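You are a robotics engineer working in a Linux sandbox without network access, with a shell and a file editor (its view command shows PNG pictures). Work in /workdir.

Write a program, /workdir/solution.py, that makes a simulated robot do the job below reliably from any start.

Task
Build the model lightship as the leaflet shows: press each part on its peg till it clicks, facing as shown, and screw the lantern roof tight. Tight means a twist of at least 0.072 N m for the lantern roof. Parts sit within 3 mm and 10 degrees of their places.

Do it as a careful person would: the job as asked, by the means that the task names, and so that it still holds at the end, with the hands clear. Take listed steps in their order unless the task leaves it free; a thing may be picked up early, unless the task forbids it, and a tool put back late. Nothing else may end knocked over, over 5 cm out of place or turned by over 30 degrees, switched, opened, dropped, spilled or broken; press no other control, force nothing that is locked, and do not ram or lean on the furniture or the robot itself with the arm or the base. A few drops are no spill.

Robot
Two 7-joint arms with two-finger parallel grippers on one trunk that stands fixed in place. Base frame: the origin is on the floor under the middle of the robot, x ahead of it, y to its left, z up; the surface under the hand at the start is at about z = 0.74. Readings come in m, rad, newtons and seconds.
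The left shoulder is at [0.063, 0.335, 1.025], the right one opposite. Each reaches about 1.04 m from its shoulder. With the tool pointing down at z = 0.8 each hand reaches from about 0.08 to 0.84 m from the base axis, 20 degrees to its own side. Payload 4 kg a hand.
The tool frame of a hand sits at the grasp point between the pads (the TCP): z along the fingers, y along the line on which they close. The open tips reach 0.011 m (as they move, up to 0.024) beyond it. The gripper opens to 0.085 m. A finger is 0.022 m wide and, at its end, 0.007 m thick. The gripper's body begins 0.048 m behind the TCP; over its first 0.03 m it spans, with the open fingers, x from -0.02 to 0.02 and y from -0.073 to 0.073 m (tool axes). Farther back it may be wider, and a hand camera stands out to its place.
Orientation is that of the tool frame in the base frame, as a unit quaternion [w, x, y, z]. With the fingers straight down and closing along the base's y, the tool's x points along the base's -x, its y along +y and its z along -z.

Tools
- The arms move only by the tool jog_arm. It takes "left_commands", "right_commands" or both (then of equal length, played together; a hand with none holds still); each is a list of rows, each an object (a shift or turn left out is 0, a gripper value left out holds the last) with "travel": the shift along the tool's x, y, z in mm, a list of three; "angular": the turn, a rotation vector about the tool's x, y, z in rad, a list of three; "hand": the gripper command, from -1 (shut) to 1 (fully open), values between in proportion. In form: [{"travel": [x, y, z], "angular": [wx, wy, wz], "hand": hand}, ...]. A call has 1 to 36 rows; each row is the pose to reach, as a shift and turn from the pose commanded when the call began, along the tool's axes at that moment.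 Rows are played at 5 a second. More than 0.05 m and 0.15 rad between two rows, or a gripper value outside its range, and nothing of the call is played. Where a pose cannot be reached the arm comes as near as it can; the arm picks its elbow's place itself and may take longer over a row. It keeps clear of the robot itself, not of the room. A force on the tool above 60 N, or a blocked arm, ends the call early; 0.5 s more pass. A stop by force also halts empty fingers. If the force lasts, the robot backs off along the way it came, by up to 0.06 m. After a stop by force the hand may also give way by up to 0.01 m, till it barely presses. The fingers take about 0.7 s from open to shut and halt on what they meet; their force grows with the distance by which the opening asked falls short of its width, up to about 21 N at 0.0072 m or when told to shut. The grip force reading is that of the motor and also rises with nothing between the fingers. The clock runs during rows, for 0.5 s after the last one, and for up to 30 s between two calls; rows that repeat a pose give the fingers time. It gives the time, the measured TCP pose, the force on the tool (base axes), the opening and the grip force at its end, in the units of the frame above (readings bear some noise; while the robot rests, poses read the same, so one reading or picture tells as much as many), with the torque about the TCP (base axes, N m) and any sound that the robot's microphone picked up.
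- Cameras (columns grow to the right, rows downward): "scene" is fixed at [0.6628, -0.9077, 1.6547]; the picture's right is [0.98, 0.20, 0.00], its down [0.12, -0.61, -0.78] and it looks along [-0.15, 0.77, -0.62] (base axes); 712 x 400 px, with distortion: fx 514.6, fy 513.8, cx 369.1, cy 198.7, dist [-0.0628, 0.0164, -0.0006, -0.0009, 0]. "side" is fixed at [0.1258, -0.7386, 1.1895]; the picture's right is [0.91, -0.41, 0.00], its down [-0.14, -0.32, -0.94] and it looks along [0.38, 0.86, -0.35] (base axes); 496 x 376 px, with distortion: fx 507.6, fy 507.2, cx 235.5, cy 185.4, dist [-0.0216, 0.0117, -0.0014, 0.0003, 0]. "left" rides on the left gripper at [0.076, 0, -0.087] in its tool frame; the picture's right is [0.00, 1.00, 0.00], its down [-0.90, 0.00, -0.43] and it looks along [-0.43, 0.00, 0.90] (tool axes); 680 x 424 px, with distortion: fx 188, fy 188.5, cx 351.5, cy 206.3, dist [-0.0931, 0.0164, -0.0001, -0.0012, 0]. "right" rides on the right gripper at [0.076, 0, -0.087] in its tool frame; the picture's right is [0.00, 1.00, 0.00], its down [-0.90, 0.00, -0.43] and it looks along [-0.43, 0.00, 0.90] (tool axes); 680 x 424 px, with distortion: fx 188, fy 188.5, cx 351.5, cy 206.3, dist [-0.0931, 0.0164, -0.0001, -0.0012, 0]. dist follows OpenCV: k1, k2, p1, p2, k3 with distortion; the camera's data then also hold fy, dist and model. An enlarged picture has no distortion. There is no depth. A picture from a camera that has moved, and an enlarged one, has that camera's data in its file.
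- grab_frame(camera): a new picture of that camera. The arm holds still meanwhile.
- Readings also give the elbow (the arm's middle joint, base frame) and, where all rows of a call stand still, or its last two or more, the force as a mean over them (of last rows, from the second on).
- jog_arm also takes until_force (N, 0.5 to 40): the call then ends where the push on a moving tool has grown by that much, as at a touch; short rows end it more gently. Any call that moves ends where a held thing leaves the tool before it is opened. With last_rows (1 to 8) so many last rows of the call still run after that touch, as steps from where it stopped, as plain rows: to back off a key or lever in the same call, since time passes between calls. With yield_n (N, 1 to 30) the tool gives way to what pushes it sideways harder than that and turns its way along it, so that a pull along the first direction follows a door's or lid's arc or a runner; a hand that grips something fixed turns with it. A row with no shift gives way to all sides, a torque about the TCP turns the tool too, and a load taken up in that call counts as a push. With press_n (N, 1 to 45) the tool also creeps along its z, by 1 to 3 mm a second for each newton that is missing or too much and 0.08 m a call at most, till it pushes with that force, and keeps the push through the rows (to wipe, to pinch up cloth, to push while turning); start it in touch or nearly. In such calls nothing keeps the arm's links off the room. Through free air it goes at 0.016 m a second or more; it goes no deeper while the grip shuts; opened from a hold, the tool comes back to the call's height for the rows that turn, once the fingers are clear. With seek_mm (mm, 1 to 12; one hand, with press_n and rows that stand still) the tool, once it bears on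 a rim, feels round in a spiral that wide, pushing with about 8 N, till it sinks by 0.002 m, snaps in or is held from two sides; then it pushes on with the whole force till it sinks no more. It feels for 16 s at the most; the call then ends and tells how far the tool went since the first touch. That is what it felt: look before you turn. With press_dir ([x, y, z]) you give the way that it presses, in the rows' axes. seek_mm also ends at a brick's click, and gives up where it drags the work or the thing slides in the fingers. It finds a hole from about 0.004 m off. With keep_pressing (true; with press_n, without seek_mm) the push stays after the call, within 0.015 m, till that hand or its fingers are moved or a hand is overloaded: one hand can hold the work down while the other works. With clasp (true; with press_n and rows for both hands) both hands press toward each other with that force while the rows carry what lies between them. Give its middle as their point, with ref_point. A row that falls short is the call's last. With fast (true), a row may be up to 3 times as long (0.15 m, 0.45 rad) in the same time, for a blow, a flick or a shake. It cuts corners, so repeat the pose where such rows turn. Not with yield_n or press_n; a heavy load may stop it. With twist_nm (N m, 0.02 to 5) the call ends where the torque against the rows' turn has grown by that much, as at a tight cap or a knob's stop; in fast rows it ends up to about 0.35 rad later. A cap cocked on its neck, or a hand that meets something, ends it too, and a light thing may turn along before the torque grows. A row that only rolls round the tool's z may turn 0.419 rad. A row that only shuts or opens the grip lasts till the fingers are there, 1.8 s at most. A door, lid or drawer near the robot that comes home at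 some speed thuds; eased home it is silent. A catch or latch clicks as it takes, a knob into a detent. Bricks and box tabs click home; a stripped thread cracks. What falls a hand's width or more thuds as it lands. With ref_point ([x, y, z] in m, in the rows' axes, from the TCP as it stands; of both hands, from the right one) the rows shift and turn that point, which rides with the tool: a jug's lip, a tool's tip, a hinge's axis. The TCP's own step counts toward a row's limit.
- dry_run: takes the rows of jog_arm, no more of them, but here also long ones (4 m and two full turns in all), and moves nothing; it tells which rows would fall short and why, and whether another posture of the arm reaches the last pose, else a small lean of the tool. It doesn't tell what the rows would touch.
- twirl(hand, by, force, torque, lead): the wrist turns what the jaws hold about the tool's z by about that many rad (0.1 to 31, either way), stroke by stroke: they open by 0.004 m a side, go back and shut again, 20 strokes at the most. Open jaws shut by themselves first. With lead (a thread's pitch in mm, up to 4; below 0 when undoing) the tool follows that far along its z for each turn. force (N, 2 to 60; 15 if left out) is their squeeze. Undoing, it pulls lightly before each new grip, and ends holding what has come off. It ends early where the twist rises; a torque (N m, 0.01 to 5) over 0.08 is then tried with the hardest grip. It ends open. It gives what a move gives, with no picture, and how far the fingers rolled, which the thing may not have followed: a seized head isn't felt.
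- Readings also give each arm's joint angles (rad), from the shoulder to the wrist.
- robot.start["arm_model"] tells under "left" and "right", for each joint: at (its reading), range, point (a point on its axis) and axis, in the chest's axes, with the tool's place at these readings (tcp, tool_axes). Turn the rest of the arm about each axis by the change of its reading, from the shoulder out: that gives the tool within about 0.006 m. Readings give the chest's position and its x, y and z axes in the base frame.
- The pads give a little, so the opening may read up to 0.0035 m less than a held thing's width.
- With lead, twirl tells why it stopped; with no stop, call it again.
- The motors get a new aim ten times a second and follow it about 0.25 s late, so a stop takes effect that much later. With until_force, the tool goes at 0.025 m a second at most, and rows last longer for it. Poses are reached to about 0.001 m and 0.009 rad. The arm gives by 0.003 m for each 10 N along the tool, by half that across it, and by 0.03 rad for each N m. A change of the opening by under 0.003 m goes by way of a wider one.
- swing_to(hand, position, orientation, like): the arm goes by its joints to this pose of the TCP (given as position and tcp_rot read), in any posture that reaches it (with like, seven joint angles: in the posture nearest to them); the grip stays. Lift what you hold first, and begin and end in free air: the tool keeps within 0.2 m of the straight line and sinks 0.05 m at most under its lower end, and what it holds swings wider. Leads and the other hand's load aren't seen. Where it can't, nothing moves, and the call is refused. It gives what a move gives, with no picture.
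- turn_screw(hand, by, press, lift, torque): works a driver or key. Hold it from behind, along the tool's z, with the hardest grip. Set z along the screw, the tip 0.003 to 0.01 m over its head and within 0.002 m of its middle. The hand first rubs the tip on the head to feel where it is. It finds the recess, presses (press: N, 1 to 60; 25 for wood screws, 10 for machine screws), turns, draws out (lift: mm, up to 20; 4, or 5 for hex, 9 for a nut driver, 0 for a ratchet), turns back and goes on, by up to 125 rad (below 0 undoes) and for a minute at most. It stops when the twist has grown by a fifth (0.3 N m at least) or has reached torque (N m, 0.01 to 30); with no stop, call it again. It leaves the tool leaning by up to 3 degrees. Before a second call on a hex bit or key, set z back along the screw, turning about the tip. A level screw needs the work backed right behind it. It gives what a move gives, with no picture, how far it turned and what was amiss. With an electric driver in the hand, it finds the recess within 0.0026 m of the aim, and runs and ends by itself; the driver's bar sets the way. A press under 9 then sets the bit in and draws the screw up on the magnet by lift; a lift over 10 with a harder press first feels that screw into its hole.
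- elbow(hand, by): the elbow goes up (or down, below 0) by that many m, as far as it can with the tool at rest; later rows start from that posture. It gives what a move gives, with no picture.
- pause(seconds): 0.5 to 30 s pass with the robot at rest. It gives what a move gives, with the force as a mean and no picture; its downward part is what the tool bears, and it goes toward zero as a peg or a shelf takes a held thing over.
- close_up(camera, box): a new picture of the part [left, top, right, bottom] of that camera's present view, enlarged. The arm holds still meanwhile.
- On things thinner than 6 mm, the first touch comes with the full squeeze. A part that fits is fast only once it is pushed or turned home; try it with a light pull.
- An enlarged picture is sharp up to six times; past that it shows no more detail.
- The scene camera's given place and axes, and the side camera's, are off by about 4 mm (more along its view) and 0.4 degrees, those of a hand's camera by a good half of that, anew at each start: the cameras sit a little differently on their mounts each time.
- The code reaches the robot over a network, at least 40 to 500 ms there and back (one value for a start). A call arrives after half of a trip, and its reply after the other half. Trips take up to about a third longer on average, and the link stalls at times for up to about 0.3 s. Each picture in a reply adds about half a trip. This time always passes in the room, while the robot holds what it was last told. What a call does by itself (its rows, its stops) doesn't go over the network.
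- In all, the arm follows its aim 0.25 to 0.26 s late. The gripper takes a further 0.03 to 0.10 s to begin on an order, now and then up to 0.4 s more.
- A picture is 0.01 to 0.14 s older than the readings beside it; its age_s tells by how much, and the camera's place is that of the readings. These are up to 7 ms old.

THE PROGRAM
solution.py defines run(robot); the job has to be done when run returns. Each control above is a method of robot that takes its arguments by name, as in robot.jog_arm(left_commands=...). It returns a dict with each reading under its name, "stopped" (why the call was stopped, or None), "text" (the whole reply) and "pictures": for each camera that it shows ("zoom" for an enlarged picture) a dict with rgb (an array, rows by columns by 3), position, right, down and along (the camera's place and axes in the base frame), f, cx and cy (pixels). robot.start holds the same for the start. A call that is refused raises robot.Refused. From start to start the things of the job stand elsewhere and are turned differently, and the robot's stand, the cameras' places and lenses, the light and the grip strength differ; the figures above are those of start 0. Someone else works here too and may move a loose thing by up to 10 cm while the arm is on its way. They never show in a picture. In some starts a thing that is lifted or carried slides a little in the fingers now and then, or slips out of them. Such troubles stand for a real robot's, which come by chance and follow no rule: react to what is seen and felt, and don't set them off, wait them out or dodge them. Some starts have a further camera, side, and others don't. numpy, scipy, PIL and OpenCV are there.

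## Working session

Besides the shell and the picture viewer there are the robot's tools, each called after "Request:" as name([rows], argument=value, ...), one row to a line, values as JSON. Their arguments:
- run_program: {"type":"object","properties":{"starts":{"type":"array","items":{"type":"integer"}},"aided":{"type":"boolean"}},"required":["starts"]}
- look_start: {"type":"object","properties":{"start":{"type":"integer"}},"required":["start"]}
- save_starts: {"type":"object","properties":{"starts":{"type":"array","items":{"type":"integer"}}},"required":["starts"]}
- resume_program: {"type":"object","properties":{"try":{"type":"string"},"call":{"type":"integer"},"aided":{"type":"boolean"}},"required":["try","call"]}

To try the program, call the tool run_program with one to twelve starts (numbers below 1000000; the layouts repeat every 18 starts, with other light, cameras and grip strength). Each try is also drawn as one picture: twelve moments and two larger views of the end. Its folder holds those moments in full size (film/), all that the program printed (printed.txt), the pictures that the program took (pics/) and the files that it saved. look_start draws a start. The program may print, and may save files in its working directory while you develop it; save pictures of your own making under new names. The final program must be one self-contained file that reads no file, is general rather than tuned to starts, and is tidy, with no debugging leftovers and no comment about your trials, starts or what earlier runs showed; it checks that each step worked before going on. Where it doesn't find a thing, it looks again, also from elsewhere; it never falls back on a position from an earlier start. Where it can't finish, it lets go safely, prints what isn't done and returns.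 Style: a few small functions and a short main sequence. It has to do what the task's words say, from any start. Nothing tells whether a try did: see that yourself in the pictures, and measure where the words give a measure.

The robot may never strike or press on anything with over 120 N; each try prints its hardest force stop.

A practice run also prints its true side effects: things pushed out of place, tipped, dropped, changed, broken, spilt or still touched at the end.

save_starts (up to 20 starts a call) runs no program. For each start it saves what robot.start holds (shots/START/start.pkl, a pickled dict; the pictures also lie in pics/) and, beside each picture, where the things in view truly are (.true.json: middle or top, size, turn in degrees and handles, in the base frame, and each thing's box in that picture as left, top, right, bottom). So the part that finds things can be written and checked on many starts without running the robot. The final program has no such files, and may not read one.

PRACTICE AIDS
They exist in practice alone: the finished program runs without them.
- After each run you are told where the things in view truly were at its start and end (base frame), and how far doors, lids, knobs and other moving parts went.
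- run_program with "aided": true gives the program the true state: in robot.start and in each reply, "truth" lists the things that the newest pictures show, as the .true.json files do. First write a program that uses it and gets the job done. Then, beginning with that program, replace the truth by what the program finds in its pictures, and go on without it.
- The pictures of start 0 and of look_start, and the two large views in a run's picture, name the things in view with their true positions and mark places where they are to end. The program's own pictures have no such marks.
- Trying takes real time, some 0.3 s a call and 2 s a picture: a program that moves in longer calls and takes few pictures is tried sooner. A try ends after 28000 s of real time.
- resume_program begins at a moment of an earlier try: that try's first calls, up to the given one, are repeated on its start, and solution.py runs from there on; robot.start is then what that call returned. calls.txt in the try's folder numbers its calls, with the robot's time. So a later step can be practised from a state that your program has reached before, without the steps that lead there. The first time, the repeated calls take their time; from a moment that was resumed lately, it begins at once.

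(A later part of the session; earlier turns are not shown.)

```bash
cd /workdir && cat src/g_look.py src/h_work.py src/z_main.py
```

```text
# ---------------------------------------------------------------- looking

LANES = {"left": (0.37, 0.15), "right": (-0.29, -0.07)}
STATIONS = [(0.28, 0), (0.43, 0), (0.57, 0.05), (0.69, 0.2)]


def survey(hand, inward):
    """Pictures of the hand's half of the table from above; the first round also calibrates its camera."""
    pictures, pads = [], []
    for (way, y), k in product(zip((1, -1), LANES[hand.side]), range(len(STATIONS))):
        x, tilt = STATIONS[::way][k]
        if hand.move(pose([x, y - hand.sign * inward, 1.06], pointing(0, tilt))):
            hand.move(hand.home)
        pictures.append(hand.shoot([216, 40, 488, 210]))
        if hand.mount is None and way == 1 and k > 1:
            pads.append(hand.shoot([251, 215, 451, 340]))
    if pads:
        hand.calibrate(pictures, pads)
    hand.move(hand.home)
    hand.unfold()
    return [View(picture, hand.mount, hand.cast) for picture in pictures]


def look_around(hands, scene):
    """Find the ship and the loose parts, from other places after each mishap."""
    park(hands, scene)
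    scene.take_stock([view for hand in hands for view in survey(hand, 0.025 * (scene.mishaps % 3))])
    trace("scene", scene=scene)  #D


def over(part, grasp):
    """The pose from which to look at a part before taking it and after letting it go."""
    tool = part.pose @ grasp.tool
    return raised(tool, max(50 * MM, part.pose[2, 3] + part.shape.high[2] - tool[2, 3] + 35 * MM))


def sight_part(hand, scene, part):
    """Take a close look at a loose part and correct its pose; returns whether it was much as expected."""
    (x, y, z), covers = part.pose[:3, 3], [hand.fingers(), *scene.covers(part)]
    view, found = hand.look(part.box(15 * MM)), [(0, None, None)]
    for way in {part.kind, *scene.ways(scene.steps[0][0])}:
        odds = (0.7 if way.lean else 1) * (1.1 if way is part.kind else 1)
        found += [(odds * score, way, T) for score, T in search(
            [view], way.shape, stances(way, z), np.array([x, y, 0]), (0, 0),
            lambda spots: scene.vacant(spots, but=part) | (z > TABLE + 0.01), covers, 2)]
    score, way, T = max(found, key=itemgetter(0))
    trace("pre", hand=hand, view=view, part=part, found=found)  #D
    if score < 0.2:
        scene.false_finds.append(part)
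        raise Mishap(f"the {part.kind.name} is not where it was")
    T = min(alike(way, T), key=lambda other: np.linalg.norm(difference(other, part.pose)))
    expected = way is part.kind and np.linalg.norm(difference(T, part.pose) / np.repeat([5 * MM, 0.2], 3)) < 1
    part.kind, part.shape, part.pose = way, way.shape, T
    return expected


def sight_load(hand, view):
    """Correct the pose of the held part; returns whether it sits in the fingers as it did."""
    part, covers, axes = hand.part, [hand.fingers()], upright((0, 0, 0), yaw_of(hand.tool))[:3, :3]
    T = sweep([view], part.shape, part.pose, (4 * MM, MM), 0.1 * bool(part.kind.period), covers, axes)
    T = fit([view], part.shape, T, leeway((1, 1, 0.02), (0.002, 0.002, 0.05 if part.kind.period else 1e-4), axes), covers, MM)
    trace("load", hand=hand, view=view, part=part, T=T, covers=covers)  #D
    shift = np.linalg.norm((T - part.pose)[:3, 3])
    hand.hold(part, T)
    return shift < 1.3 * MM and likeness([view], part.shape, T, covers) > 0.18


def has_swung(hand, view):
    """Whether the held part has swung between the fingers, which shows on tall parts only; if so, correct its pose."""
    part, covers, axes = hand.part, [hand.fingers()], upright((0, 0, 0), yaw_of(hand.tool))[:3, :3]
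    if part.shape.high[2] < 40 * MM:
        return False
    guesses = [sweep([view], part.shape, hand.tool @ pose(turn=(0, swing, 0)) @ hand.held, (10 * MM, MM), 0, covers, axes)
               for swing in np.linspace(-0.48, 0.48, 13)]
    T = max(guesses, key=lambda guess: likeness([view], part.shape, guess, covers))
    T = fit([view], part.shape, T, leeway((1, 1, 0.02), (0.002, 0.05, 1e-4), axes), covers, MM)
    trace("swing", hand=hand, view=view, part=part, T=T, covers=covers)  #D
    swung = np.linalg.norm(difference(T, part.pose)[3:]) > 0.055
    if swung:
        hand.hold(part, T)
    return swung


def sight_peg(view, scene, covers):
    """Where the seat is by the look of its peg alone; the nearer to the expected place, the likelier."""
    seat, peg, shifts = scene.seat(), scene.peg(), lattice(3 * MM, 3 * MM, step=0.3 * MM)
    covers = [*covers, (scene.around_seat(peg=False), raised(seat, -0.6 * MM))]
    scores = match([view], peg, seat, shifts, 0.4 * MM, covers) / (1 + (shifts ** 2).sum(1) / (2.5 * MM) ** 2)
    return fit([view], peg, pose(shifts[scores.argmax()]) @ seat, leeway((0.3, 0.3, 0.02), (1e-4,) * 3), covers, 0.8 * MM)


def sight_ship(hand, scene, view, covers):
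    """Correct the pose of the ship, going by the next peg above all; returns how well the view bears it out."""
    ship, firmness = scene.ship, leeway((2, 2, 0.02), (1e-4, 1e-4, 0.003))
    before = scene.seat()  #D
    rough = sweep([view], ship.shape, ship.pose, (6 * MM, 6 * MM), 0, covers)
    ship.pose = fit([view], ship.shape, rough, firmness, covers, MM)
    score, seat = likeness([view], ship.shape, ship.pose, covers), sight_peg(view, scene, covers)
    trace("ship", hand=hand, view=view, scene=scene, before=before, peg=seat, covers=covers)  #D
    ship.pose = seat @ inverse(scene.seat()) @ ship.pose
    return score


def sight_seated(hand, scene, part):
    """Correct the pose of the ship after a part was put on; returns how well that part shows on its seat."""
    view, covers = hand.look(Thing(part.shape, scene.seat()).box(15 * MM)), [hand.fingers()]
    whole = Shape(*scene.ship.shape.solids, *shifted(part.shape.solids, scene.steps[0][1]))
    rough = sweep([view], whole, scene.ship.pose, (5 * MM, 5 * MM), 0, covers)
    scene.ship.pose = fit([view], whole, rough, leeway((2, 2, 0.02), (1e-4, 1e-4, 0.003)), covers, MM)
    trace("after", hand=hand, view=view, scene=scene, part=part, covers=covers)  #D
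    return likeness([view], part.shape, scene.seat(), [*covers, (scene.ship.shape, scene.ship.pose)])


# ---------------------------------------------------------------- handling parts

# Where to try a part on its peg, in mm toward the camera and across: the camera judges the first less well.
TRIALS = [(0, 0), (0, 0), (0.7, 0), (-0.7, 0), (0, 0.6), (0, -0.6), (1.4, 0), (-1.4, 0), (0, 1.2), (0, -1.2)]


def pick_up(hand, part, grasp):
    tool = part.pose @ grasp.tool
    hand.grasp = grasp
    if hand.move(raised(tool, 0.03), tool, **GENTLY):
        raise Mishap(f"the fingers met something beside the {part.kind.name}")
    hand.settle(tool, within=MM)
    hand.grip(0)
    trace("grip", hand=hand, tool=tool)  #D
    if not grasp.widths[0] < hand.opening < grasp.widths[1]:
        raise Mishap(f"the fingers missed the {part.kind.name}")
    view = hand.look(part.box(5 * MM))
    hand.hold(part, part.pose)
    sight_load(hand, view)
    hand.move(raised(hand.tool, 0.02), step=10 * MM)


def let_go(hand):
    """Open the fingers and draw them off upward."""
    grasp, hand.part, hand.grasp = hand.grasp, None, None
    hand.grip(grasp.opening)
    hand.move(raised(hand.tool, 0.05), step=15 * MM)


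def set_down(hand, scene, goals):
    """Put the held part down on the table, in the handiest of those poses."""
    part, kind = hand.part, scene.steps[0][0]
    for _ in range(2):
        goal = best_stance(hand.grasp, goals, scene.obstacles(part))[1]
        travel(hand, scene, raised(goal, 0.05) @ inverse(hand.held))
        if not has_swung(hand, hand.look(part.box(25 * MM))):
            break
    hand.move(raised(goal, -8 * MM) @ inverse(hand.held), step=2 * MM, until_force=3)
    trace("down", hand=hand, goal=goal)  #D
    let_go(hand)
    part.pose = upright([*apply(part.pose, part.shape.centre)[:2], TABLE], yaw_of(goal))
    if lean_of(goal) > 1:
        part.kind, part.shape = kind, kind.shape


def free_hands(hands, scene):
    """Put down whatever the hands still hold, and draw them off."""
    for hand in hands:
        if hand.part and hand.opening > 2 * MM:
            spot = scene.free_spot(np.array([0.38, 0.12 * hand.sign, TABLE]), hand.part)
            set_down(hand, scene, [upright(spot, yaw) for yaw in np.arange(0, 6.28, np.pi / 12)])
        elif hand.grasp:
            scene.parts = [part for part in scene.parts if part is not hand.part]
            let_go(hand)


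def viewpoint(hand, scene, goal):
    """A pose over the seat from which both the held part and its peg can be seen."""
    peg, points = scene.peg(), scene.obstacles(hand.part)
    top = apply(goal, peg.corners[peg.corners[:, 2] > peg.high[2] - 0.1 * MM])
    back = -upright((0, 0, 0), yaw_of(goal @ inverse(hand.held)))[:3, 0]
    poses = [raised(pose(back * behind * MM) @ goal, peg.high[2] + rise * MM)
             for rise, behind in ((20, 0), (32, 0), (32, 15), (45, 30))]
    for T in poses:
        tool = T @ inverse(hand.held)
        if not hand.part.shape.hides(apply(inverse(T), top), (inverse(T) @ tool @ CAMERA)[:3, 3], 3 * MM).any():
            if T is poses[0] or clearance(hand, tool, points) > 8 * MM:
                return tool
    return poses[0] @ inverse(hand.held)


def aim(hand, scene):
    """Bring the held part over its peg and look at the two; returns the part's goal, or None if it needs a new grip."""
    part = hand.part
    for _ in range(3):
        cost, stance = best_stance(hand.grasp, alike(part.kind, scene.seat()), scene.obstacles(part))
        if cost == np.inf:
            return None
        spin = inverse(scene.seat()) @ stance
        travel(hand, scene, viewpoint(hand, scene, stance))
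        view = hand.look(np.vstack([part.box(4 * MM), Thing(scene.peg(), scene.seat()).box(12 * MM)]))
        if has_swung(hand, view) or not sight_load(hand, view):
            print(f"the {part.kind.name} has slid in the fingers")
            return None
        if sight_ship(hand, scene, view, [hand.fingers(), (part.shape, part.pose)]) > 0.3:
            return scene.seat() @ spin
        hand.move(raised(hand.tool, max(scene.skyline(part) + 0.03 - part.pose[2, 3], 0)))
        scene.find_ship([hand.look(scene.ship.box(0.05))], scene.ship.pose, 0.12, 0.8)
    raise Mishap("the ship is not where it was")


def feel_down(hand, goal, top, enough):
    """Lower the held part from one height over its goal to another, trying round about if it catches; returns where it went."""
    ahead = upright((0, 0, 0), yaw_of(hand.tool))[:3, :2]
    for trial in TRIALS:
        spot = pose(ahead @ trial * MM) @ goal
        above = raised(spot, top) @ inverse(hand.held)
        hand.move(pose([*above[:2, 3], max(above[2, 3], hand.tool[2, 3])], above[:3, :3]), above, **GENTLY)
        hand.settle(above, hand.held[:3, 3])
        trace("above", hand=hand, goal=goal, trial=trial)  #D
        hand.move(raised(above, enough - 2.5 * MM - top), step=0.8 * MM, until_force=6)
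        trace("push", hand=hand, goal=goal, force=6)  #D
        if hand.part.pose[2, 3] < goal[2, 3] + enough or "snap" in hand.heard:
            return spot
        hand.move(raised(hand.tool, 2 * MM))
    raise Mishap(f"the {hand.part.kind.name} does not go down its peg")


def press_home(hand):
    """Push the held part on till it clicks, with a fresh grip for each new push."""
    for force in (10, 14, 18, 22):
        hand.move(raised(hand.tool, -12 * MM), step=MM, until_force=force)
        trace("push", hand=hand, goal=None, force=force)  #D
        if hand.heard.endswith("snap"):
            return
        hand.grip(hand.opening + 5 * MM)
        hand.grip(0)
    if "snap" not in hand.heard:
        raise Mishap(f"the {hand.part.kind.name} does not click")


def screw_tight(hand):
    """Set the roof on its thread, take it from as straight above as the arm can, and turn it till it is tight."""
    hand.move(raised(hand.tool, -6 * MM), step=MM, until_force=6)
    rim, hand.part = apply(hand.part.pose, [0, 0, 4.5 * MM]), None
    hand.grip(hand.grasp.opening)
    tools = (pose(rim, pointing(hand.bearing(hand.tool)[0], tilt)) @ pose([0, 0, -0.014]) for tilt in np.arange(0, 0.1, 0.01))
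    hand.move(min(tools, key=lambda tool: max(hand.strain(tool), 0.98)), step=5 * MM)
    trace("plumb", hand=hand)  #D
    for _ in range(4):
        hand.note(hand.robot.twirl(hand=hand.side, by=8 * np.pi, force=15, torque=0.11, lead=0.7))
        trace("twirl", hand=hand)  #D
        if "torque" in (hand.reply["stopped"] or ""):
            return
    print("not done: the lantern roof does not get tight")


def mount(hand, scene):
    """Fit the held part to the ship; returns whether it sits there."""
    part, goal, length = hand.part, aim(hand, scene), scene.peg().high[2]
    if goal is None:
        return False
    hand.heard = ""
    goal = feel_down(hand, goal, length + 1.5 * MM, length - 2.4 * MM)
    if part.kind is ROOF:
        screw_tight(hand)
    elif part.kind in SLIDING:
        feel_down(hand, goal, 8 * MM, 1.3 * MM)
    elif part.kind is DECKHOUSE or part.kind not in CROWNS:
        press_home(hand)
    let_go(hand)
    if sight_seated(hand, scene, part) < 0.12 and "snap" not in hand.heard:
        raise Mishap(f"the {part.kind.name} is not on its seat")
    scene.slack = left_slack(scene.steps[0], hand.heard)
    scene.build(part)
    return True


def left_slack(step, heard):
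    """What still needs pressing after those sounds: a pop is the deckhouse springing loose under one of its parts."""
    if heard.endswith("pop"):
        return STEPS[1]
    return step if step[0] in CROWNS and "snap" not in heard else None


def press_slack(hands, scene):
    """Press with the finger tips on a part that sits on its peg; returns whether all has clicked."""
    kind, spot = scene.slack
    (opening, middle, height), place = CROWNS[kind], scene.ship.pose @ pose(np.multiply(spot, MM))
    crown = replace(kind, grips=[(closing, opening, middle) for closing in (90, 0)], heights=[height + 9])
    move = plan_move(grasps(crown, hands, spares=[0]), Thing(kind.shape, place, kind), place, alike(kind, place), scene.obstacles())
    if not move.part:
        raise Mishap(f"the {kind.name} is out of reach")
    hand, tool = move.grasp.hand, move.goal @ move.grasp.tool
    park([other for other in hands if other is not hand], scene)
    travel(hand, scene, raised(tool, 0.03), move.grasp.opening)
    hand.heard = ""
    hand.move(tool, **GENTLY)
    for force in (8, 14, 20):
        if not hand.heard:
            hand.move(raised(tool, -20 * MM), step=1.2 * MM, until_force=force)
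            trace("tap", hand=hand, tool=tool, force=force)  #D
    hand.move(raised(hand.tool, 0.04), step=15 * MM)
    if not hand.heard:
        raise Mishap(f"the {kind.name} does not click")
    scene.slack = left_slack(scene.slack, hand.heard)
    return not scene.slack


def fetch_next(hands, scene):
    """Make one move with the next part; returns whether that has mounted it."""
    kind = scene.steps[0][0]
    move = min([Move()] + [plan(hands, scene, part) for part in scene.loose(kind)], key=attrgetter("cost"))
    trace("plan", move=move, scene=scene)  #D
    if not move.part:
        raise Mishap(f"no {kind.name} is in sight and in reach")
    part, hand = move.part, move.grasp.hand
    park([other for other in hands if other is not hand], scene)
    part.pose = move.start
    travel(hand, scene, over(part, move.grasp), move.grasp.opening)
    if not sight_part(hand, scene, part):
        return False
    pick_up(hand, part, move.grasp)
    if move.final:
        return mount(hand, scene)
    set_down(hand, scene, [move.goal])
    return False


# ---------------------------------------------------------------- the job

def persist(robot, hands, scene, task, goes):
    """Give a task several goes, with a fresh look after each mishap; returns whether it got done."""
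    for _ in range(goes):
        try:
            free_hands(hands, scene)
            if not scene.known:
                look_around(hands, scene)
            checkpoint(hands, scene)  #D
            if task(hands, scene):
                return True
        except (Mishap, robot.Refused) as mishap:
            print(mishap)
            scene.known, scene.mishaps = False, scene.mishaps + 1
            trace("mishap", hands=hands, scene=scene)  #D
    return False


def build(robot, hands, scene):
    """Work through the leaflet's steps, and say what is left undone."""
    while scene.steps and persist(robot, hands, scene, fetch_next, 14):
        if scene.slack and not persist(robot, hands, scene, press_slack, 4):
            print(f"not done: the {scene.slack[0].name} has not clicked")
    if scene.steps:
        print("not mounted:", ", ".join(kind.name for kind, _ in scene.steps))


def stand_clear(robot, hands, scene):
    """Put down what the hands hold and take them away from the work."""
    for _ in range(3):
        with suppress(Mishap, robot.Refused):
            free_hands(hands, scene)
            return park(hands, scene)


def run(robot):
    hands, scene = [Hand(robot, "left"), Hand(robot, "right")], Scene()
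    for hand in reversed(hands):
        hand.unfold()
    build(robot, hands, scene)
    stand_clear(robot, hands, scene)
```

```bash
cd /workdir && cat harness.py dev.py mk.sh lg.sh ed.py; cat tmp/exp.py tmp/w1.py tmp/m1.py; ls; ls tmp | head -100; ls runs 2>/dev/null | tail -20
```

```text
# ---- development harness
import pickle, time, traceback, os, json, sys
TRACE=[]; CALLS=[]; CTX={'n0':0}
KINDS={k.name:k for k,_ in STEPS}
def mm(x): return '['+' '.join('%.1f'%v for v in np.ravel(x)*1e3)+']'
def deg(a): return '%.1f'%np.degrees(a)
class Proxy:
    def __init__(s,r): s.r=r; s.start=r.start; s.Refused=r.Refused
    def __getattr__(s,name):
        def call(**kw):
            t0=time.time()
            try: rep=getattr(s.r,name)(**kw); CTX[name]=CTX.get(name,0)+time.time()-t0
            except s.Refused as e: CALLS.append((name,kw,{'refused':str(e)})); print('REFUSED',name,e); raise
            CALLS.append((name,kw,rep)); CTX['t']=rep.get('t',CTX.get('t'))
            if rep.get('truth'): CTX['truth']=rep['truth']
            odd={k:v for k,v in rep.items() if not k.startswith(('left_','right_','left joints','right joints','chest','stopped in row','head pan','hardest','stops so')) and k not in('t','text','stopped','truth','pictures') and v!='snap'}
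            st=rep.get('stopped')
            if st and 'as was asked' in st: st=None
            if (odd or st) and name not in('twirl','close_up'): print('   !',ncall(),name,st or '',odd or '')
            return rep
        return call
def ncall(): return CTX['n0']+len(CALLS)
def keyof(k): b=KINDS[k.name]; return k.name if k is b else (k.name,fallen(b).index(k))
def kindof(n): return KINDS[n] if isinstance(n,str) else fallen(KINDS[n[0]])[n[1]]
def pack(scene):
    return dict(ship=scene.ship.pose,leaflet=scene.leaflet.pose,done=len(STEPS)-len(scene.steps),parts=[(keyof(p.kind),p.pose) for p in scene.parts],racks=[r.pose for r in scene.racks],blocked=scene.blocked,clutter=scene.clutter,slack=scene.slack and STEPS.index(scene.slack),mishaps=scene.mishaps)
def built(n): return Shape(*HULL.solids,*[s for k,p in STEPS[:n] for s in shifted(k.shape.solids,p)])
def unpack(d):
    s=Scene(); s.ship=Thing(built(d['done']),d['ship']); s.leaflet=Thing(LEAFLET,d['leaflet']); s.steps=list(STEPS[d['done']:]); s.known=True; s.mishaps=d.get('mishaps',0)
    s.parts=[Thing(kindof(n).shape,T,kindof(n)) for n,T in d['parts']]; s.racks=[Thing(RACK,T) for T in d['racks']]; s.blocked,s.clutter=b,_=d['blocked'],d['clutter']
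    s.wall=((np.arange(len(b))-len(b)//2)*CELL+MIDDLE[1])[b.mean(1)<.6].max(); s.slack=d.get('slack') and STEPS[d['slack']]
    return s
def checkpoint(hands,scene):
    n=len(STEPS)-len(scene.steps)
    TRACE.append(dict(tag='state',call=ncall(),scene=pack(scene),hands=[(h.mount,h.bias,h.cast) for h in hands]))
    if n>=CTX.get('stop',99) and not scene.slack: raise KeyboardInterrupt
def true_of(kind,T):
    c=[t for t in CTX.get('truth',[]) if t['name'].endswith(kind.name)]
    if not c: return ''
    m=apply(T,kind.shape.middle); t=min(c,key=lambda t:np.linalg.norm(t['centre'][:2]-m[:2]))
    return ' vs true '+mm(m-t['centre'])+(' '+deg(wrap(yaw_of(T)-np.radians(t['yaw']),kind.period)) if kind.period else '')+(f" TILT {t['tilt']}" if t['tilt']>1 else '')
def trace(tag,**k):
    h=k.get('hand'); v=k.get('view'); e=dict(tag=tag,call=ncall()); o=None
    if h is not None:
        e.update(side=h.side,tool=h.tool,opening=h.opening,mount=h.mount,cast=h.cast,held=h.held,t=h.reply['t']); ax=upright((0,0,0),yaw_of(h.tool))[:3,:3]
        F=h.reply[h.side+'_wrist_force']
    if v is not None: e['view']=max(i for i,c in enumerate(CALLS) if c[0]=='close_up')
    if 'part' in k: p=k['part']; e.update(kind=keyof(p.kind),pose=p.pose)
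    if 'scene' in k: sc=k['scene']; e.update(ship=sc.ship.pose,done=len(STEPS)-len(sc.steps))
    if tag=='scene':
        e['scene']=pack(sc); want=[kk.name for kk,_ in sc.steps]
        for p in sc.parts: want.remove(p.kind.name)
        o=f"ship {mm(sc.ship.pose[:2,3])} {deg(yaw_of(sc.ship.pose))} wall {sc.wall:.3f} missing {want} fallen {[(keyof(p.kind),mm(p.pose[:3,3])) for p in sc.parts if p.kind.lean or p.pose[2,3]>.75]} t {CTX['t']} real {time.time()-CTX['t0']:.0f}"
    elif tag=='plan':
        m=k['move']; g=m.grasp; n=len(STEPS)-len(sc.steps)
        print(f'== {n} {sc.steps[0][0].name} call {ncall()} t {CTX.get("t")} real {time.time()-CTX["t0"]:.0f}',*([] if g is None else [g.hand.side,'final' if m.final else 'RELAY',f'cost {m.cost:.1f} tilt {deg(np.pi-lean_of(g.tool))} w {mm([g.widths[1]-.004,g.opening])} head',deg(yaw_of(m.start@g.tool)),deg(yaw_of(m.goal@g.tool)),'at',mm(m.start[:2,3])]))
        if g: e.update(grasp=g.tool,start=m.start,goal=m.goal,final=m.final)
    elif tag=='pre':
        f=sorted(k['found'][1:],key=lambda x:-x[0]); e['found']=[(s,T) for s,w,T in f]; e['ways']=[keyof(w) for s,w,T in f]
        o=' '.join('%.2f%s'%(s,'(%.0f)'%np.degrees(w.lean) if w.lean else '') for s,w,_ in f[:4])+(f" d {mm((f[0][2]-p.pose)[:2,3])} {deg(wrap(yaw_of(f[0][2])-yaw_of(p.pose),p.kind.period or 1e-6))}{true_of(f[0][1],f[0][2])}" if f else '')
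    elif tag=='grip': o=f"{mm(h.opening)} off {mm(difference(h.tool,k['tool'])[:3]@ax)} F {F}"
    elif tag=='load':
        T=e['T']=k['T']; o=f"d {mm((T-p.pose)[:3,3]@ax)} {mm(difference(T,p.pose)[3:]@ax)} like {likeness([v],p.shape,T,k['covers']):.2f} open {mm(h.opening)}{true_of(p.kind,T)}"
    elif tag=='ship':
        e['peg']=k['peg']; cov=k['covers']
        o=f"d {mm((sc.seat()-k['before'])[:2,3])} like {likeness([v],sc.ship.shape,sc.ship.pose,cov):.2f} peg {mm((k['peg']-sc.seat())[:3,3]@ax)} sup {support(v,sc.peg(),k['peg'],cov+[(sc.around_seat(False),sc.seat())]):.2f}"
    elif tag=='located': o='%.2f'%likeness(k['views'],sc.ship.shape,k['T'])
    elif tag=='finds':
        f=sorted(k['finds'],key=lambda x:-x[0]); e['finds']=[(s,keyof(p.kind),p.pose) for s,p in f]
        if f and (f[0][0]<.2 or any(p.kind.lean for _,p in f)): o=' '.join(f'{s:.2f} {keyof(p.kind)} {mm(p.pose[:3,3])}' for s,p in f[:4])
    elif tag=='tuck': o=f"elbow y {k['top'][1]+k['aside'][1]:.3f} -> {h.reply[h.side+'_elbow'][1]:.3f} call {ncall()}"
    elif tag=='swing':
        T=e['T']=k['T']; o=f"d {mm((T-p.pose)[:3,3]@ax)} {deg((difference(T,p.pose)[3:]@ax)[1])} like {likeness([v],p.shape,T,k['covers']):.2f}"
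    elif tag=='tap': o=f"{k['force']} {h.side} tilt {deg(np.pi-lean_of(h.tool))} {mm((h.tool-k['tool'])[:3,3]@ax)} F {F} {h.heard}"
    elif tag in('above','push','down'):
        if k['goal'] is None: k['goal']=CTX['goal']
        CTX['goal']=k['goal']; e.update(goal=k['goal'],pose=h.part.pose,F=F); o=f"{k.get('trial',k.get('force'))} {mm((h.part.pose-k['goal'])[:3,3]@ax)} F {F} {'' if h.reply['stopped'] or tag=='above' else 'free'} {h.heard}"
    elif tag=='plumb': o=f'tilt {deg(np.pi-lean_of(h.tool))} strain {h.strain(h.tool):.2f} {h.reply[h.side+"_joint angles"]}'
    elif tag=='twirl': o=f"z {mm(h.tool[2,3]-TABLE)} M {h.reply[h.side+'_moment']} {({a:b for a,b in h.reply.items() if a in('fingers rolled','strokes','heard','stopped')})}"
    elif tag=='after':
        cov=k['covers']+[(sc.ship.shape,sc.ship.pose)]; T=fit([v],p.shape,sweep([v],p.shape,sc.seat(),(1e-4,1e-4,8*MM),0,cov),leeway((.1,.1,2),(1e-4,1e-4,.1)),cov,MM)
        o=f"like {likeness([v],p.shape,sc.seat(),cov):.2f} dz {mm((T-sc.seat())[2,3])} {likeness([v],p.shape,T,cov):.2f}{true_of(p.kind,sc.seat())}"
    TRACE.append(e)
    if o is not None: print('  ',tag,o)
    if tag=='mishap' and sc.mishaps>CTX.get('halt',99): raise KeyboardInterrupt
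_run=run
def run(robot):
    CTX['t0']=time.time(); robot=Proxy(robot)
    try:
        if os.path.exists('/workdir/cfg.json'): CTX.update(json.load(open('/workdir/cfg.json')))
        if robot.start.get('t',1)>0:
            d=pickle.load(open(f"/workdir/runs/{CTX['try']}/trace.pkl",'rb')); st=[e for e in d['trace'] if e['tag']=='state' and e['call']<=CTX['call']][-1]; CTX['d']=d
            CTX['n0']=CTX['call']; now=robot.pause(seconds=0.5); robot.start={**d['start'],**{k:v for k,v in now.items() if k!='pictures'}}
            hands=[Hand(robot,'left'),Hand(robot,'right')]
            for h,(m,b,c) in zip(hands,st['hands']): h.mount,h.bias,h.cast=m,b,c
            scene=unpack(st['scene'])
            if 'exp' in CTX: exec(open(CTX['exp']).read(),globals()); experiment(robot,hands,scene)
            else: build(robot,hands,scene); stand_clear(robot,hands,scene)
        else: _run(robot)
    except KeyboardInterrupt: print('halted')
    except Exception: print(traceback.format_exc())
    pickle.dump(dict(trace=TRACE,calls=CALLS,start=dict(robot.start)),open('trace.pkl','wb')); print('calls',ncall(),'t',CTX.get('t'),'real',round(time.time()-CTX['t0']),'cpu',round(time.process_time()),{k:round(CTX.get(k,0)) for k in('jog_arm','close_up','pause','twirl','swing_to','elbow')},'max elbow y',max(r['left_elbow'][1] for _,_,r in CALLS if 'left_elbow' in r))
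import glob,pickle,json,os,sys,time
from PIL import Image
for f in sorted(glob.glob('/workdir/src/*.py')): exec(compile(open(f).read(),f,'exec'))
np.set_printoptions(suppress=True,linewidth=200,precision=3)
def draw(view,items,covers=(),up=1):
    im=cv2.resize(view.rgb,None,fx=up,fy=up,interpolation=cv2.INTER_CUBIC) if up!=1 else view.rgb.copy()
    for k,(shape,T) in enumerate(items):
        _,px,nn=drawn(view,seen_edges(view,shape,T,covers,1500),T)
        for p in px: cv2.circle(im,tuple(int(v) for v in ((p+.5)*up-.5)*16),14,[(255,0,255),(0,255,255),(255,255,0)][k%3],-1,cv2.LINE_AA,4)
    return im
def sheet(ims,out='/workdir/v/t.png',cols=3,scale=1):
    ims=[cv2.resize(i,None,fx=scale,fy=scale,interpolation=cv2.INTER_AREA) if scale!=1 else i for i in ims]
    h=max(i.shape[0] for i in ims); w=max(i.shape[1] for i in ims)
    W=np.zeros((h*((len(ims)+cols-1)//cols),w*cols,3),'u1')
    for k,i in enumerate(ims): W[h*(k//cols):h*(k//cols)+i.shape[0],w*(k%cols):w*(k%cols)+i.shape[1]]=i
    Image.fromarray(W).save(out)
def L(f): return pickle.load(open(f,'rb'))
def orthoim(v,x,y,z,half,S,yaw=0):
    n=np.arange(-int(half[0]/S),int(half[0]/S)+1)*S; m=np.arange(-int(half[1]/S),int(half[1]/S)+1)*S
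    X,Y=np.meshgrid(n,-m)
    P=apply(upright((x,y,z),yaw),np.stack([X,Y,0*X],-1))
    px=v.pixels(P).astype('f4')
    return cv2.remap(v.rgb,px[...,0],px[...,1],cv2.INTER_CUBIC)
def grid(im,S,step=0.005):
    im=im.copy(); h,w=im.shape[:2]; cx,cy=(w-1)/2,(h-1)/2
    for k in range(-100,101):
        x=int(round(cx+k*step/S)); y=int(round(cy-k*step/S))
        if 0<=x<w:
            im[:,x]=im[:,x]*0.7+(75 if k%2==0 else 30)
            if k%2==0: cv2.putText(im,str(round(k*step*1000)),(x+2,12),0,0.38,(255,255,0))
        if 0<=y<h:
            im[y]=im[y]*0.7+(75 if k%2==0 else 30)
            if k%2==0: cv2.putText(im,str(round(k*step*1000)),(2,y-2),0,0.38,(255,255,0))
    return im
M0L=pose(np.array([-1.341,-2.235,0.185])*1e-3,np.array([-3.765,0.059,3.417])*1e-3)
def D(s): return L(glob.glob(f'/workdir/runs/01[12]_start{s}/data.pkl')[0])
def TR(run): return L(f'/workdir/runs/{run}/trace.pkl')
def built(n): return Shape(*HULL.solids,*[s for k,p in STEPS[:n] for s in shifted(k.shape.solids,p)])
KINDS={k.name:k for k,_ in STEPS}
def VW(d,e): return View(d['calls'][e['view']][2]['pictures']['zoom'],e['mount'],e.get('cast',(0,0,0)))
def SV(d,k=0):
    """the views of the k-th survey"""
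    m=[e for e in d['trace'] if e['tag']=='state'][0]['hands']
    return [View(r['pictures']['zoom'],*m[a['camera']=='right'][::2]) for n,a,r in d['calls'] if n=='close_up' and a['box']==[216,40,488,210]][16*k:16*k+16]
def FG(e): return fingers(round(e['opening']/MM)),e['tool']
_h=open('/workdir/harness.py').read(); exec(_h[_h.index('def keyof'):_h.index('def checkpoint')])
def HANDS(n=0):
    class R: start=L(f'/workdir/shots/{n}/start.pkl')
    return [Hand(R,'left'),Hand(R,'right')]
def trace(*a,**k): pass
def OV(s):
    """old surveys, with their casts"""
    M=L('/workdir/tmp/mounts.pkl'); log=[e for e in D(s)['log'] if e['tag']=='survey']; out=[]
    for side in('left','right'):
        ps=[e['pic'] for e in log if e['side']==side]; c=np.vstack([View(p).chroma[::4,::4].reshape(-1,3) for p in ps]); g=c[(c[:,0]<-.2)&(c[:,1]-c[:,0]>.2),:2]
        out+=[View(p,M[s,side],(*(np.median(g,0)-[-.345,-.005]),0)) for p in ps]
    return out
cd /workdir; cat src/*.py harness.py > solution.py; echo "${1:-{\}}" > cfg.json; cat cfg.json; python -c "import solution"
for f in runs/$1_start*/printed.txt; do echo "######## $f"; grep -v "^   \(pre\|grip\|load\|swing\|ship\|above (0, 0)\|push 6 .*free $\|after\|push 10 .*snap$\|located\|tap 8 .*snap$\|plumb\)" $f | grep -B1 -v "^== .* final" | grep -v "^--" | cut -c1-${2:-170}; done
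def sub(f,a,b):
    f='/workdir/'+(f if '/' in f or f=='harness.py' else 'src/'+f); s=open(f).read(); assert s.count(a)==1,(f,a,s.count(a)); open(f,'w').write(s.replace(a,b))
def span(f,a,b,new):
    f='/workdir/'+(f if '/' in f or f=='harness.py' else 'src/'+f); s=open(f).read(); i=s.index(a); j=s.index(b,i+1) if b else len(s); open(f,'w').write(s[:i]+new+s[j:])
def experiment(robot,hands,scene):
    order=[KINDS[n] for n in CTX['order']]; steps=list(scene.steps)
    views=[v for h in hands for v in survey(h,0)]
    scene.ways=lambda kind:[kind,*fallen(kind)] if kind in order else [kind]; globals()['DECKS']=()
    scene.find_parts(views); trace('scene',scene=scene); del scene.ways
    def stand(hands,scene):
        parts=scene.loose(scene.steps[0][0])
        part=max(parts,key=lambda p:p.kind.lean)
        if not part.kind.lean and CTX.get('seen'): return True
        keep=[p for p in parts if p is not part]; real=scene.loose; scene.loose=lambda k:[part]
        CTX['seen']=False
        def pk(hand,part,grasp):
            if part.kind.lean: return pick(hand,part,grasp)
            CTX['seen']=True; raise StopIteration
        pick=pick_up; globals()['pick_up']=pk
        try: fetch_next(hands,scene)
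        except StopIteration: pass
        finally: globals()['pick_up']=pick; del scene.loose
    for kind in order:
        scene.steps=[s for s in steps if s[0] is kind][:1]+steps; scene.mishaps=1; CTX['seen']=False; print('#########',kind.name)
        try:
            for go in range(7):
                checkpoint(hands,scene)
                if stand(hands,scene): print('STANDS'); break
        except (Mishap,ValueError) as m: print('mishap',m); free_hands(hands,scene)
    park(hands,scene)
    for h in hands: survey(h,0)
exec(open('dev.py').read())
for kind in PLAINEST_FIRST:
    pts=kind.shape.corners-kind.shape.centre; planes=ConvexHull(pts).equations; known=[(0,0,1)]; out=[]
    for plane in planes[np.argsort(-planes[:,3])]:
        up,height=-plane[:3],-plane[3]
        if (planes@[*(-height*up),1]).max()<1e-6 and np.max(known@up)<0.975:
            known+=[apply(T,up) for T in alike(kind,np.eye(4))]
            across=np.cross(up,[0,0,1])+[0,1e-4,0]; turn=np.array([np.cross(across,up),across,up*np.linalg.norm(across)])/np.linalg.norm(across)
            q=pts@turn.T; feet=q[q[:,2]<-height+.3*MM]
            out.append('%.0f/az%.0f h%.1f tipx %.0f tipy %.0f'%(np.degrees(np.arccos(up[2])),np.degrees(np.arctan2(up[1],up[0])),height*1e3,*[np.degrees(np.arctan(min(feet[:,k].max(),-feet[:,k].min())/height)) for k in(0,1)]))
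    print(kind.name,(kind.shape.centre*1e3).round(1),' | '.join(out))
exec(open('dev.py').read())
ims=[]
for r in sys.argv[1:]:
    d=TR(r); st=[e for e in d['trace'] if e['tag']=='state'][0]; sc=unpack(st['scene']); views=SV(d)
    sc.map_table(views)
    S=.0015; best=np.full((747,561),9.); out=np.zeros((747,561,3),'u1')
    X,Y=np.meshgrid(np.arange(561)*S+MIDDLE[0]-.42,-np.arange(747)*S+MIDDLE[1]+.56); P=np.stack([X,Y,0*X+TABLE],-1)
    for v in views:
        px=v.pixels(P); dist=np.linalg.norm(P[...,:2]-v.eye[:2],axis=2)+9*~v.shows(px); m=dist<best; best[m]=dist[m]; out[m]=sample(v.rgb,px)[m]
    for p in sc.clutter[(np.abs(sc.clutter[:,2]-TABLE-.085)<.001)|(sc.clutter[:,2]>TABLE+.435)]: cv2.circle(out,(int((p[0]-X[0,0])/S),int((Y[0,0]-p[1])/S)),1,(255,0,255) if p[2]>1 else (255,255,0),-1)
    ims.append(out)
sheet(ims,cols=min(3,len(ims)),scale=.85)
allfake.sh
ba.py
cfg.json
colours.py
dev.py
ed.py
exp1.py
exp2.py
exp3.py
fake.py
fit3.py
fit3b.py
fithull.py
fithull2.py
fitparts.py
harness.py
lay.py
lg.sh
lib0.py
mk.sh
mkfound.py
mont.py
pads.py
pfit.py
pics
runfake.py
runs
short.sh
shots
solution.py
src
src_old1
src_old2
src_old3
src_old4
start0
tground.py
tmp
tplan.py
tsearch.py
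v
a.py
a.txt
a1.py
a2.py
a3.py
a4.py
a5.py
a6.py
a7.py
a8.py
a9.py
b.txt
b1.py
b2.py
b3.py
b4.py
b5.py
c1.py
colrows.pkl
colstats.pkl
data.pkl
drift.npy
e1.py
e10.py
e2.py
e3.py
e4.py
e5.py
e6.py
e7.py
e8.py
e9.py
ed1.py
edit1.py
edit2.py
edit3.py
edit4.py
edit5.py
edit6.py
edit7.py
elb.py
exp.py
f0
f1
f10
f11
f12
f13
f14
f15
f16
f17
f2
f3
f3.txt
f4
f5
f6
f7
f8
f9
fake0.txt
fake1.txt
fake10.txt
fake11.txt
fake12.txt
fake13.txt
fake14.txt
fake15.txt
fake16.txt
fake17.txt
fake2.txt
fake3.txt
fake4.txt
fake5.txt
fake6.txt
fake7.txt
fake8.txt
fake9.txt
found0.pkl
found1.pkl
found10.pkl
found11.pkl
found12.pkl
found13.pkl
found14.pkl
found15.pkl
found16.pkl
found17.pkl
found2.pkl
found3.pkl
found4.pkl
found5.pkl
found6.pkl
found7.pkl
found8.pkl
found9.pkl
l.py
log.pkl
m1.py
016_start21
016_start22
016_start23
016_start24
017_start22
018_start22
019_start22
020_start22
021_start41
021_start42
022_start41
023_start41
024_start54
024_start56
024_start58
024_start61
025_start62
025_start63
025_start64
025_start65
```

```bash
cd /workdir && export OMP_NUM_THREADS=1 OPENBLAS_NUM_THREADS=1; python tmp/w1.py; bash lg.sh 025 200 | sed -n '1,400p' | awk '/start63/,/start64/' | head -90; cat fake.py | head -120; cat allfake.sh runfake.py
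```

```text
deckhouse [ 0.2  0.  11.6] 156/az-89 h17.8 tipx 15 tipy 59 | 156/az89 h17.8 tipx 15 tipy 59 | 179/az-180 h18.1 tipx 22 tipy 14 | 90/az90 h20.0 tipx 27 tipy 63 | 90/az-90 h20.0 tipx 27 tipy 63 | 90/az-180 h41.8 tipx 14 tipy 23 | 90/az-0 h42.2 tipx 14 tipy 23
mast [-0.   0.  34.4] 91/az174 h6.7 tipx 79 tipy 17 | 180/az180 h73.3 tipx 1 tipy 1
railed gallery [-0.   0.   2.3] 180/az-0 h8.9 tipx 69 tipy 69 | 90/az-73 h22.9 tipx 6 tipy 6
wheelhouse [-0.  -0.  11.6] 180/az0 h10.4 tipx 51 tipy 59 | 86/az180 h12.3 tipx 41 tipy 54 | 86/az-90 h16.3 tipx 33 tipy 38
lifeboat [0.  0.  7.6] 83/az-90 h7.1 tipx 39 tipy 32 | 180/az0 h7.4 tipx 68 tipy 18 | 155/az-90 h7.7 tipx 9 tipy 53 | 67/az-0 h18.6 tipx 1 tipy 4
lantern roof [-0.   0.   7.5] 128/az152 h12.5 tipx 32 tipy 7 | 90/az-141 h14.7 tipx 6 tipy 6 | 180/az180 h16.5 tipx 10 tipy 10
light tower [-0.   0.  32.6] 94/az62 h12.9 tipx 69 tipy 7 | 180/az180 h74.4 tipx 2 tipy 2
beacon lens [-0.   0.   9.5] 90/az-51 h7.9 tipx 35 tipy 6 | 180/az180 h9.6 tipx 32 tipy 32
funnel [-0.  -0.  21.3] 90/az17 h9.5 tipx 65 tipy 6 | 180/az180 h20.9 tipx 20 tipy 20
buoy [-0.   0.  10.8] 106/az163 h8.6 tipx 16 tipy 6 | 180/az180 h20.9 tipx 8 tipy 8
fog horn [-2.7 -0.  18.4] 90/az101 h7.0 tipx 52 tipy 30 | 90/az-101 h7.0 tipx 52 tipy 30 | 90/az-180 h9.2 tipx 48 tipy 18 | 90/az-0 h9.3 tipx 11 tipy 44 | 72/az-2 h9.4 tipx 12 tipy 12 | 89/az163 h9.5 tipx 44 tipy 7 | 89/az-163 h9.5 tipx 44 tipy 7
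ventilator [ 0.7 -0.  17.8] 90/az-180 h6.4 tipx 2 tipy 52 | 90/az79 h6.6 tipx 55 tipy 17 | 90/az-79 h6.6 tipx 55 tipy 17 | 90/az51 h6.9 tipx 52 tipy 11 | 90/az-51 h6.9 tipx 52 tipy 11 | 90/az1 h7.2 tipx 56 tipy 22
windlass [-0.   0.   7.8] 90/az180 h8.0 tipx 18 tipy 52 | 112/az0 h8.4 tipx 4 tipy 50 | 90/az90 h12.0 tipx 33 tipy 27
lantern sleeve [-0.  0. 13.] 90/az6 h12.6 tipx 46 tipy 6 | 180/az-0 h13.0 tipx 44 tipy 44
######## runs/025_start63/printed.txt
   scene ship [583.7 4.7] -94.0 wall 0.478 missing [] fallen [] t 55.7 real 333
== 0 windlass call 42 t 55.7 real 335 left final cost 7.2 tilt 8.0 w [16.0 23.0] head -34.0 176.0 at [416.1 223.6]
   ! 55 jog_arm stopped in row 8 (left hand): the held thing left the tool; the commanded pose is now the measured one {'heard': 'thud'}
the windlass slipped out of the fingers
   finds 0.26 windlass [492.3 129.5 740.0] 0.22 ('windlass', 0) [493.9 131.2 740.0] 0.12 ('windlass', 1) [492.8 127.9 740.0]
   scene ship [583.7 4.6] -94.0 wall 0.478 missing [] fallen [] t 156.4 real 596
== 0 windlass call 97 t 156.4 real 597 right final cost 3.0 tilt 0.0 w [16.0 30.0] head 136.3 -4.0 at [492.3 129.5]
the fingers missed the windlass
   finds 0.29 windlass [490.4 127.3 740.0] 0.21 ('windlass', 0) [489.1 125.9 740.0] 0.13 ('windlass', 1) [488.7 128.4 740.0]
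   scene ship [583.7 4.7] -94.0 wall 0.478 missing [] fallen [] t 262.1 real 838
== 0 windlass call 147 t 262.1 real 838 left final cost 3.2 tilt 8.0 w [16.0 30.0] head -41.1 -4.0 at [490.4 127.3]
the fingers missed the windlass
   finds 0.27 windlass [488.2 125.3 740.0] 0.22 ('windlass', 0) [489.8 126.7 740.0] 0.13 ('windlass', 1) [488.6 124.0 740.0]
   scene ship [583.8 4.7] -94.0 wall 0.478 missing [] fallen [] t 360.4 real 1134
== 0 windlass call 196 t 360.4 real 1134 right final cost 3.2 tilt 0.0 w [16.0 30.0] head -42.7 -4.0 at [488.2 125.3]
the fingers missed the windlass
halted
calls 203 t 412.7 real 1187 cpu 633 {'jog_arm': 263, 'close_up': 113, 'pause': 5, 'twirl': 0, 'swing_to': 26, 'elbow': 0} max elbow y 0.3619
######## runs/025_start64/printed.txt
"""kinematic stand-in to catch plain errors: python fake.py START"""
import sys,os,pickle,numpy as np
import solution as S
from solution import *
class Fake:
    class Refused(Exception): pass
    def __init__(s,n):
        s.start=pickle.load(open(f'/workdir/shots/{n}/start.pkl','rb'))
        s.T={k:Hand(s,k).tool for k in('left','right')}; s.o={k:.085 for k in s.T}; s.t=0; s.hands=None
    def rep(s,**more):
        r=dict(s.start); r['t']=round(s.t,1); r.pop('pictures'); r.pop('arm_model')
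        for k,T in s.T.items():
            q=Rotation.from_matrix(T[:3,:3]).as_quat(); r[k+'_position']=T[:3,3].tolist(); r[k+'_tcp_rot']=[q[3],*q[:3]]; r[k+'_opening']=s.o[k]
            h=HANDS[k]; r[k+'_elbow']=apply(T,[0,0,-WRIST_TO_TCP])-FOREARM*h.forearm(T)[:,0]
        return r|more
    def jog_arm(s,left_commands=None,right_commands=None,**kw):
        more={}
        for k,rows in(('left',left_commands),('right',right_commands)):
            if rows:
                assert len(rows)<=36; T0=s.T[k]; h=HANDS[k]
                for r in rows:
                    T=T0@pose(np.array(r['travel'])*MM,r['angular']); d=difference(T,s.T[k]); assert np.linalg.norm(d[:3])<.05 and np.linalg.norm(d[3:])<.15,d
                    if h.strain(T)>1.04: print('      strain',k,round(h.strain(T),2),T[:3,3].round(2))
                    s.T[k]=T; s.t+=max(.2,np.linalg.norm(d[:3])/.025 if 'until_force' in kw else 0)
                    if 'hand' in r: s.o[k]=(r['hand']+1)/2*.085 if r['hand']>-1 or not h.grasp else h.grasp.widths[0]/.65
                s.t+=.7
                if kw.get('until_force',0)>=8: more.update(heard='snap',stopped='as was asked')
        return s.rep(**more)
    def swing_to(s,hand,position,orientation,like=None):
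        s.T[hand]=pose(position,Rotation.from_quat([*orientation[1:],orientation[0]]).as_matrix()); s.t+=7; return s.rep()
    def twirl(s,**k): return s.rep(stopped='torque')
    def pause(s,seconds): s.t+=seconds+.2; return s.rep()
    def close_up(s,camera,box):
        assert 0<=box[0]<box[2]<680 and 0<=box[1]<box[3]<424,box
        C=s.T[camera]@CAMERA; k=680/(box[2]-box[0]); s.t+=.3
        return dict(pictures={'zoom':dict(rgb=np.full((423,680,3),100,'u1'),position=C[:3,3],right=C[:3,0],down=C[:3,1],along=C[:3,2],f=188*k,cx=(351.5-box[0])*k,cy=(206.3-box[1])*k)})
HANDS={}
init=Hand.__init__
def ini(h,r,side): init(h,r,side); HANDS[side]=h
Hand.__init__=ini; Hand.calibrate=lambda h,v,w:h.__dict__.update(mount=np.eye(4),cast=(0,0,0))
n=int(sys.argv[1]); d=pickle.load(open(f'/workdir/tmp/found{n}.pkl','rb'))
Scene.take_stock=lambda s,v:s.__dict__.update(unpack(d).__dict__)
S.has_swung=lambda *a:False
sw=S.sweep
S.sweep=lambda views,shape,T,*a,**k:(sw(views,shape,T,*a,**k) if QUICK else 0,T)[1]
QUICK=len(sys.argv)>2
S.likeness=lambda *a,**k:.9
sp=S.sight_part
def sight(hand,scene,part):
    S.search=lambda *a,**k:[(.9,part.pose)]; return sp(hand,scene,part)
S.sight_part=sight
os.makedirs(f'/workdir/tmp/f{n}',exist_ok=True); os.chdir(f'/workdir/tmp/f{n}'); S.run(Fake(n))
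export OMP_NUM_THREADS=1 OPENBLAS_NUM_THREADS=1
cd /workdir; echo "$@" | tr ' ' '\n' | xargs -P2 -I{} sh -c 'python fake.py {} > tmp/fake{}.txt 2>&1'
for n in "$@"; do echo "--- $n"; grep -v "^   [a-z]" tmp/fake$n.txt | grep -B1 -v "^== .* final" | grep -v "^--" | cut -c1-400; done
from fake import *
import solution
r=Fake(int(sys.argv[1])); os.chdir('tmp'); solution.run(r); print(r.calls,r.t)
```

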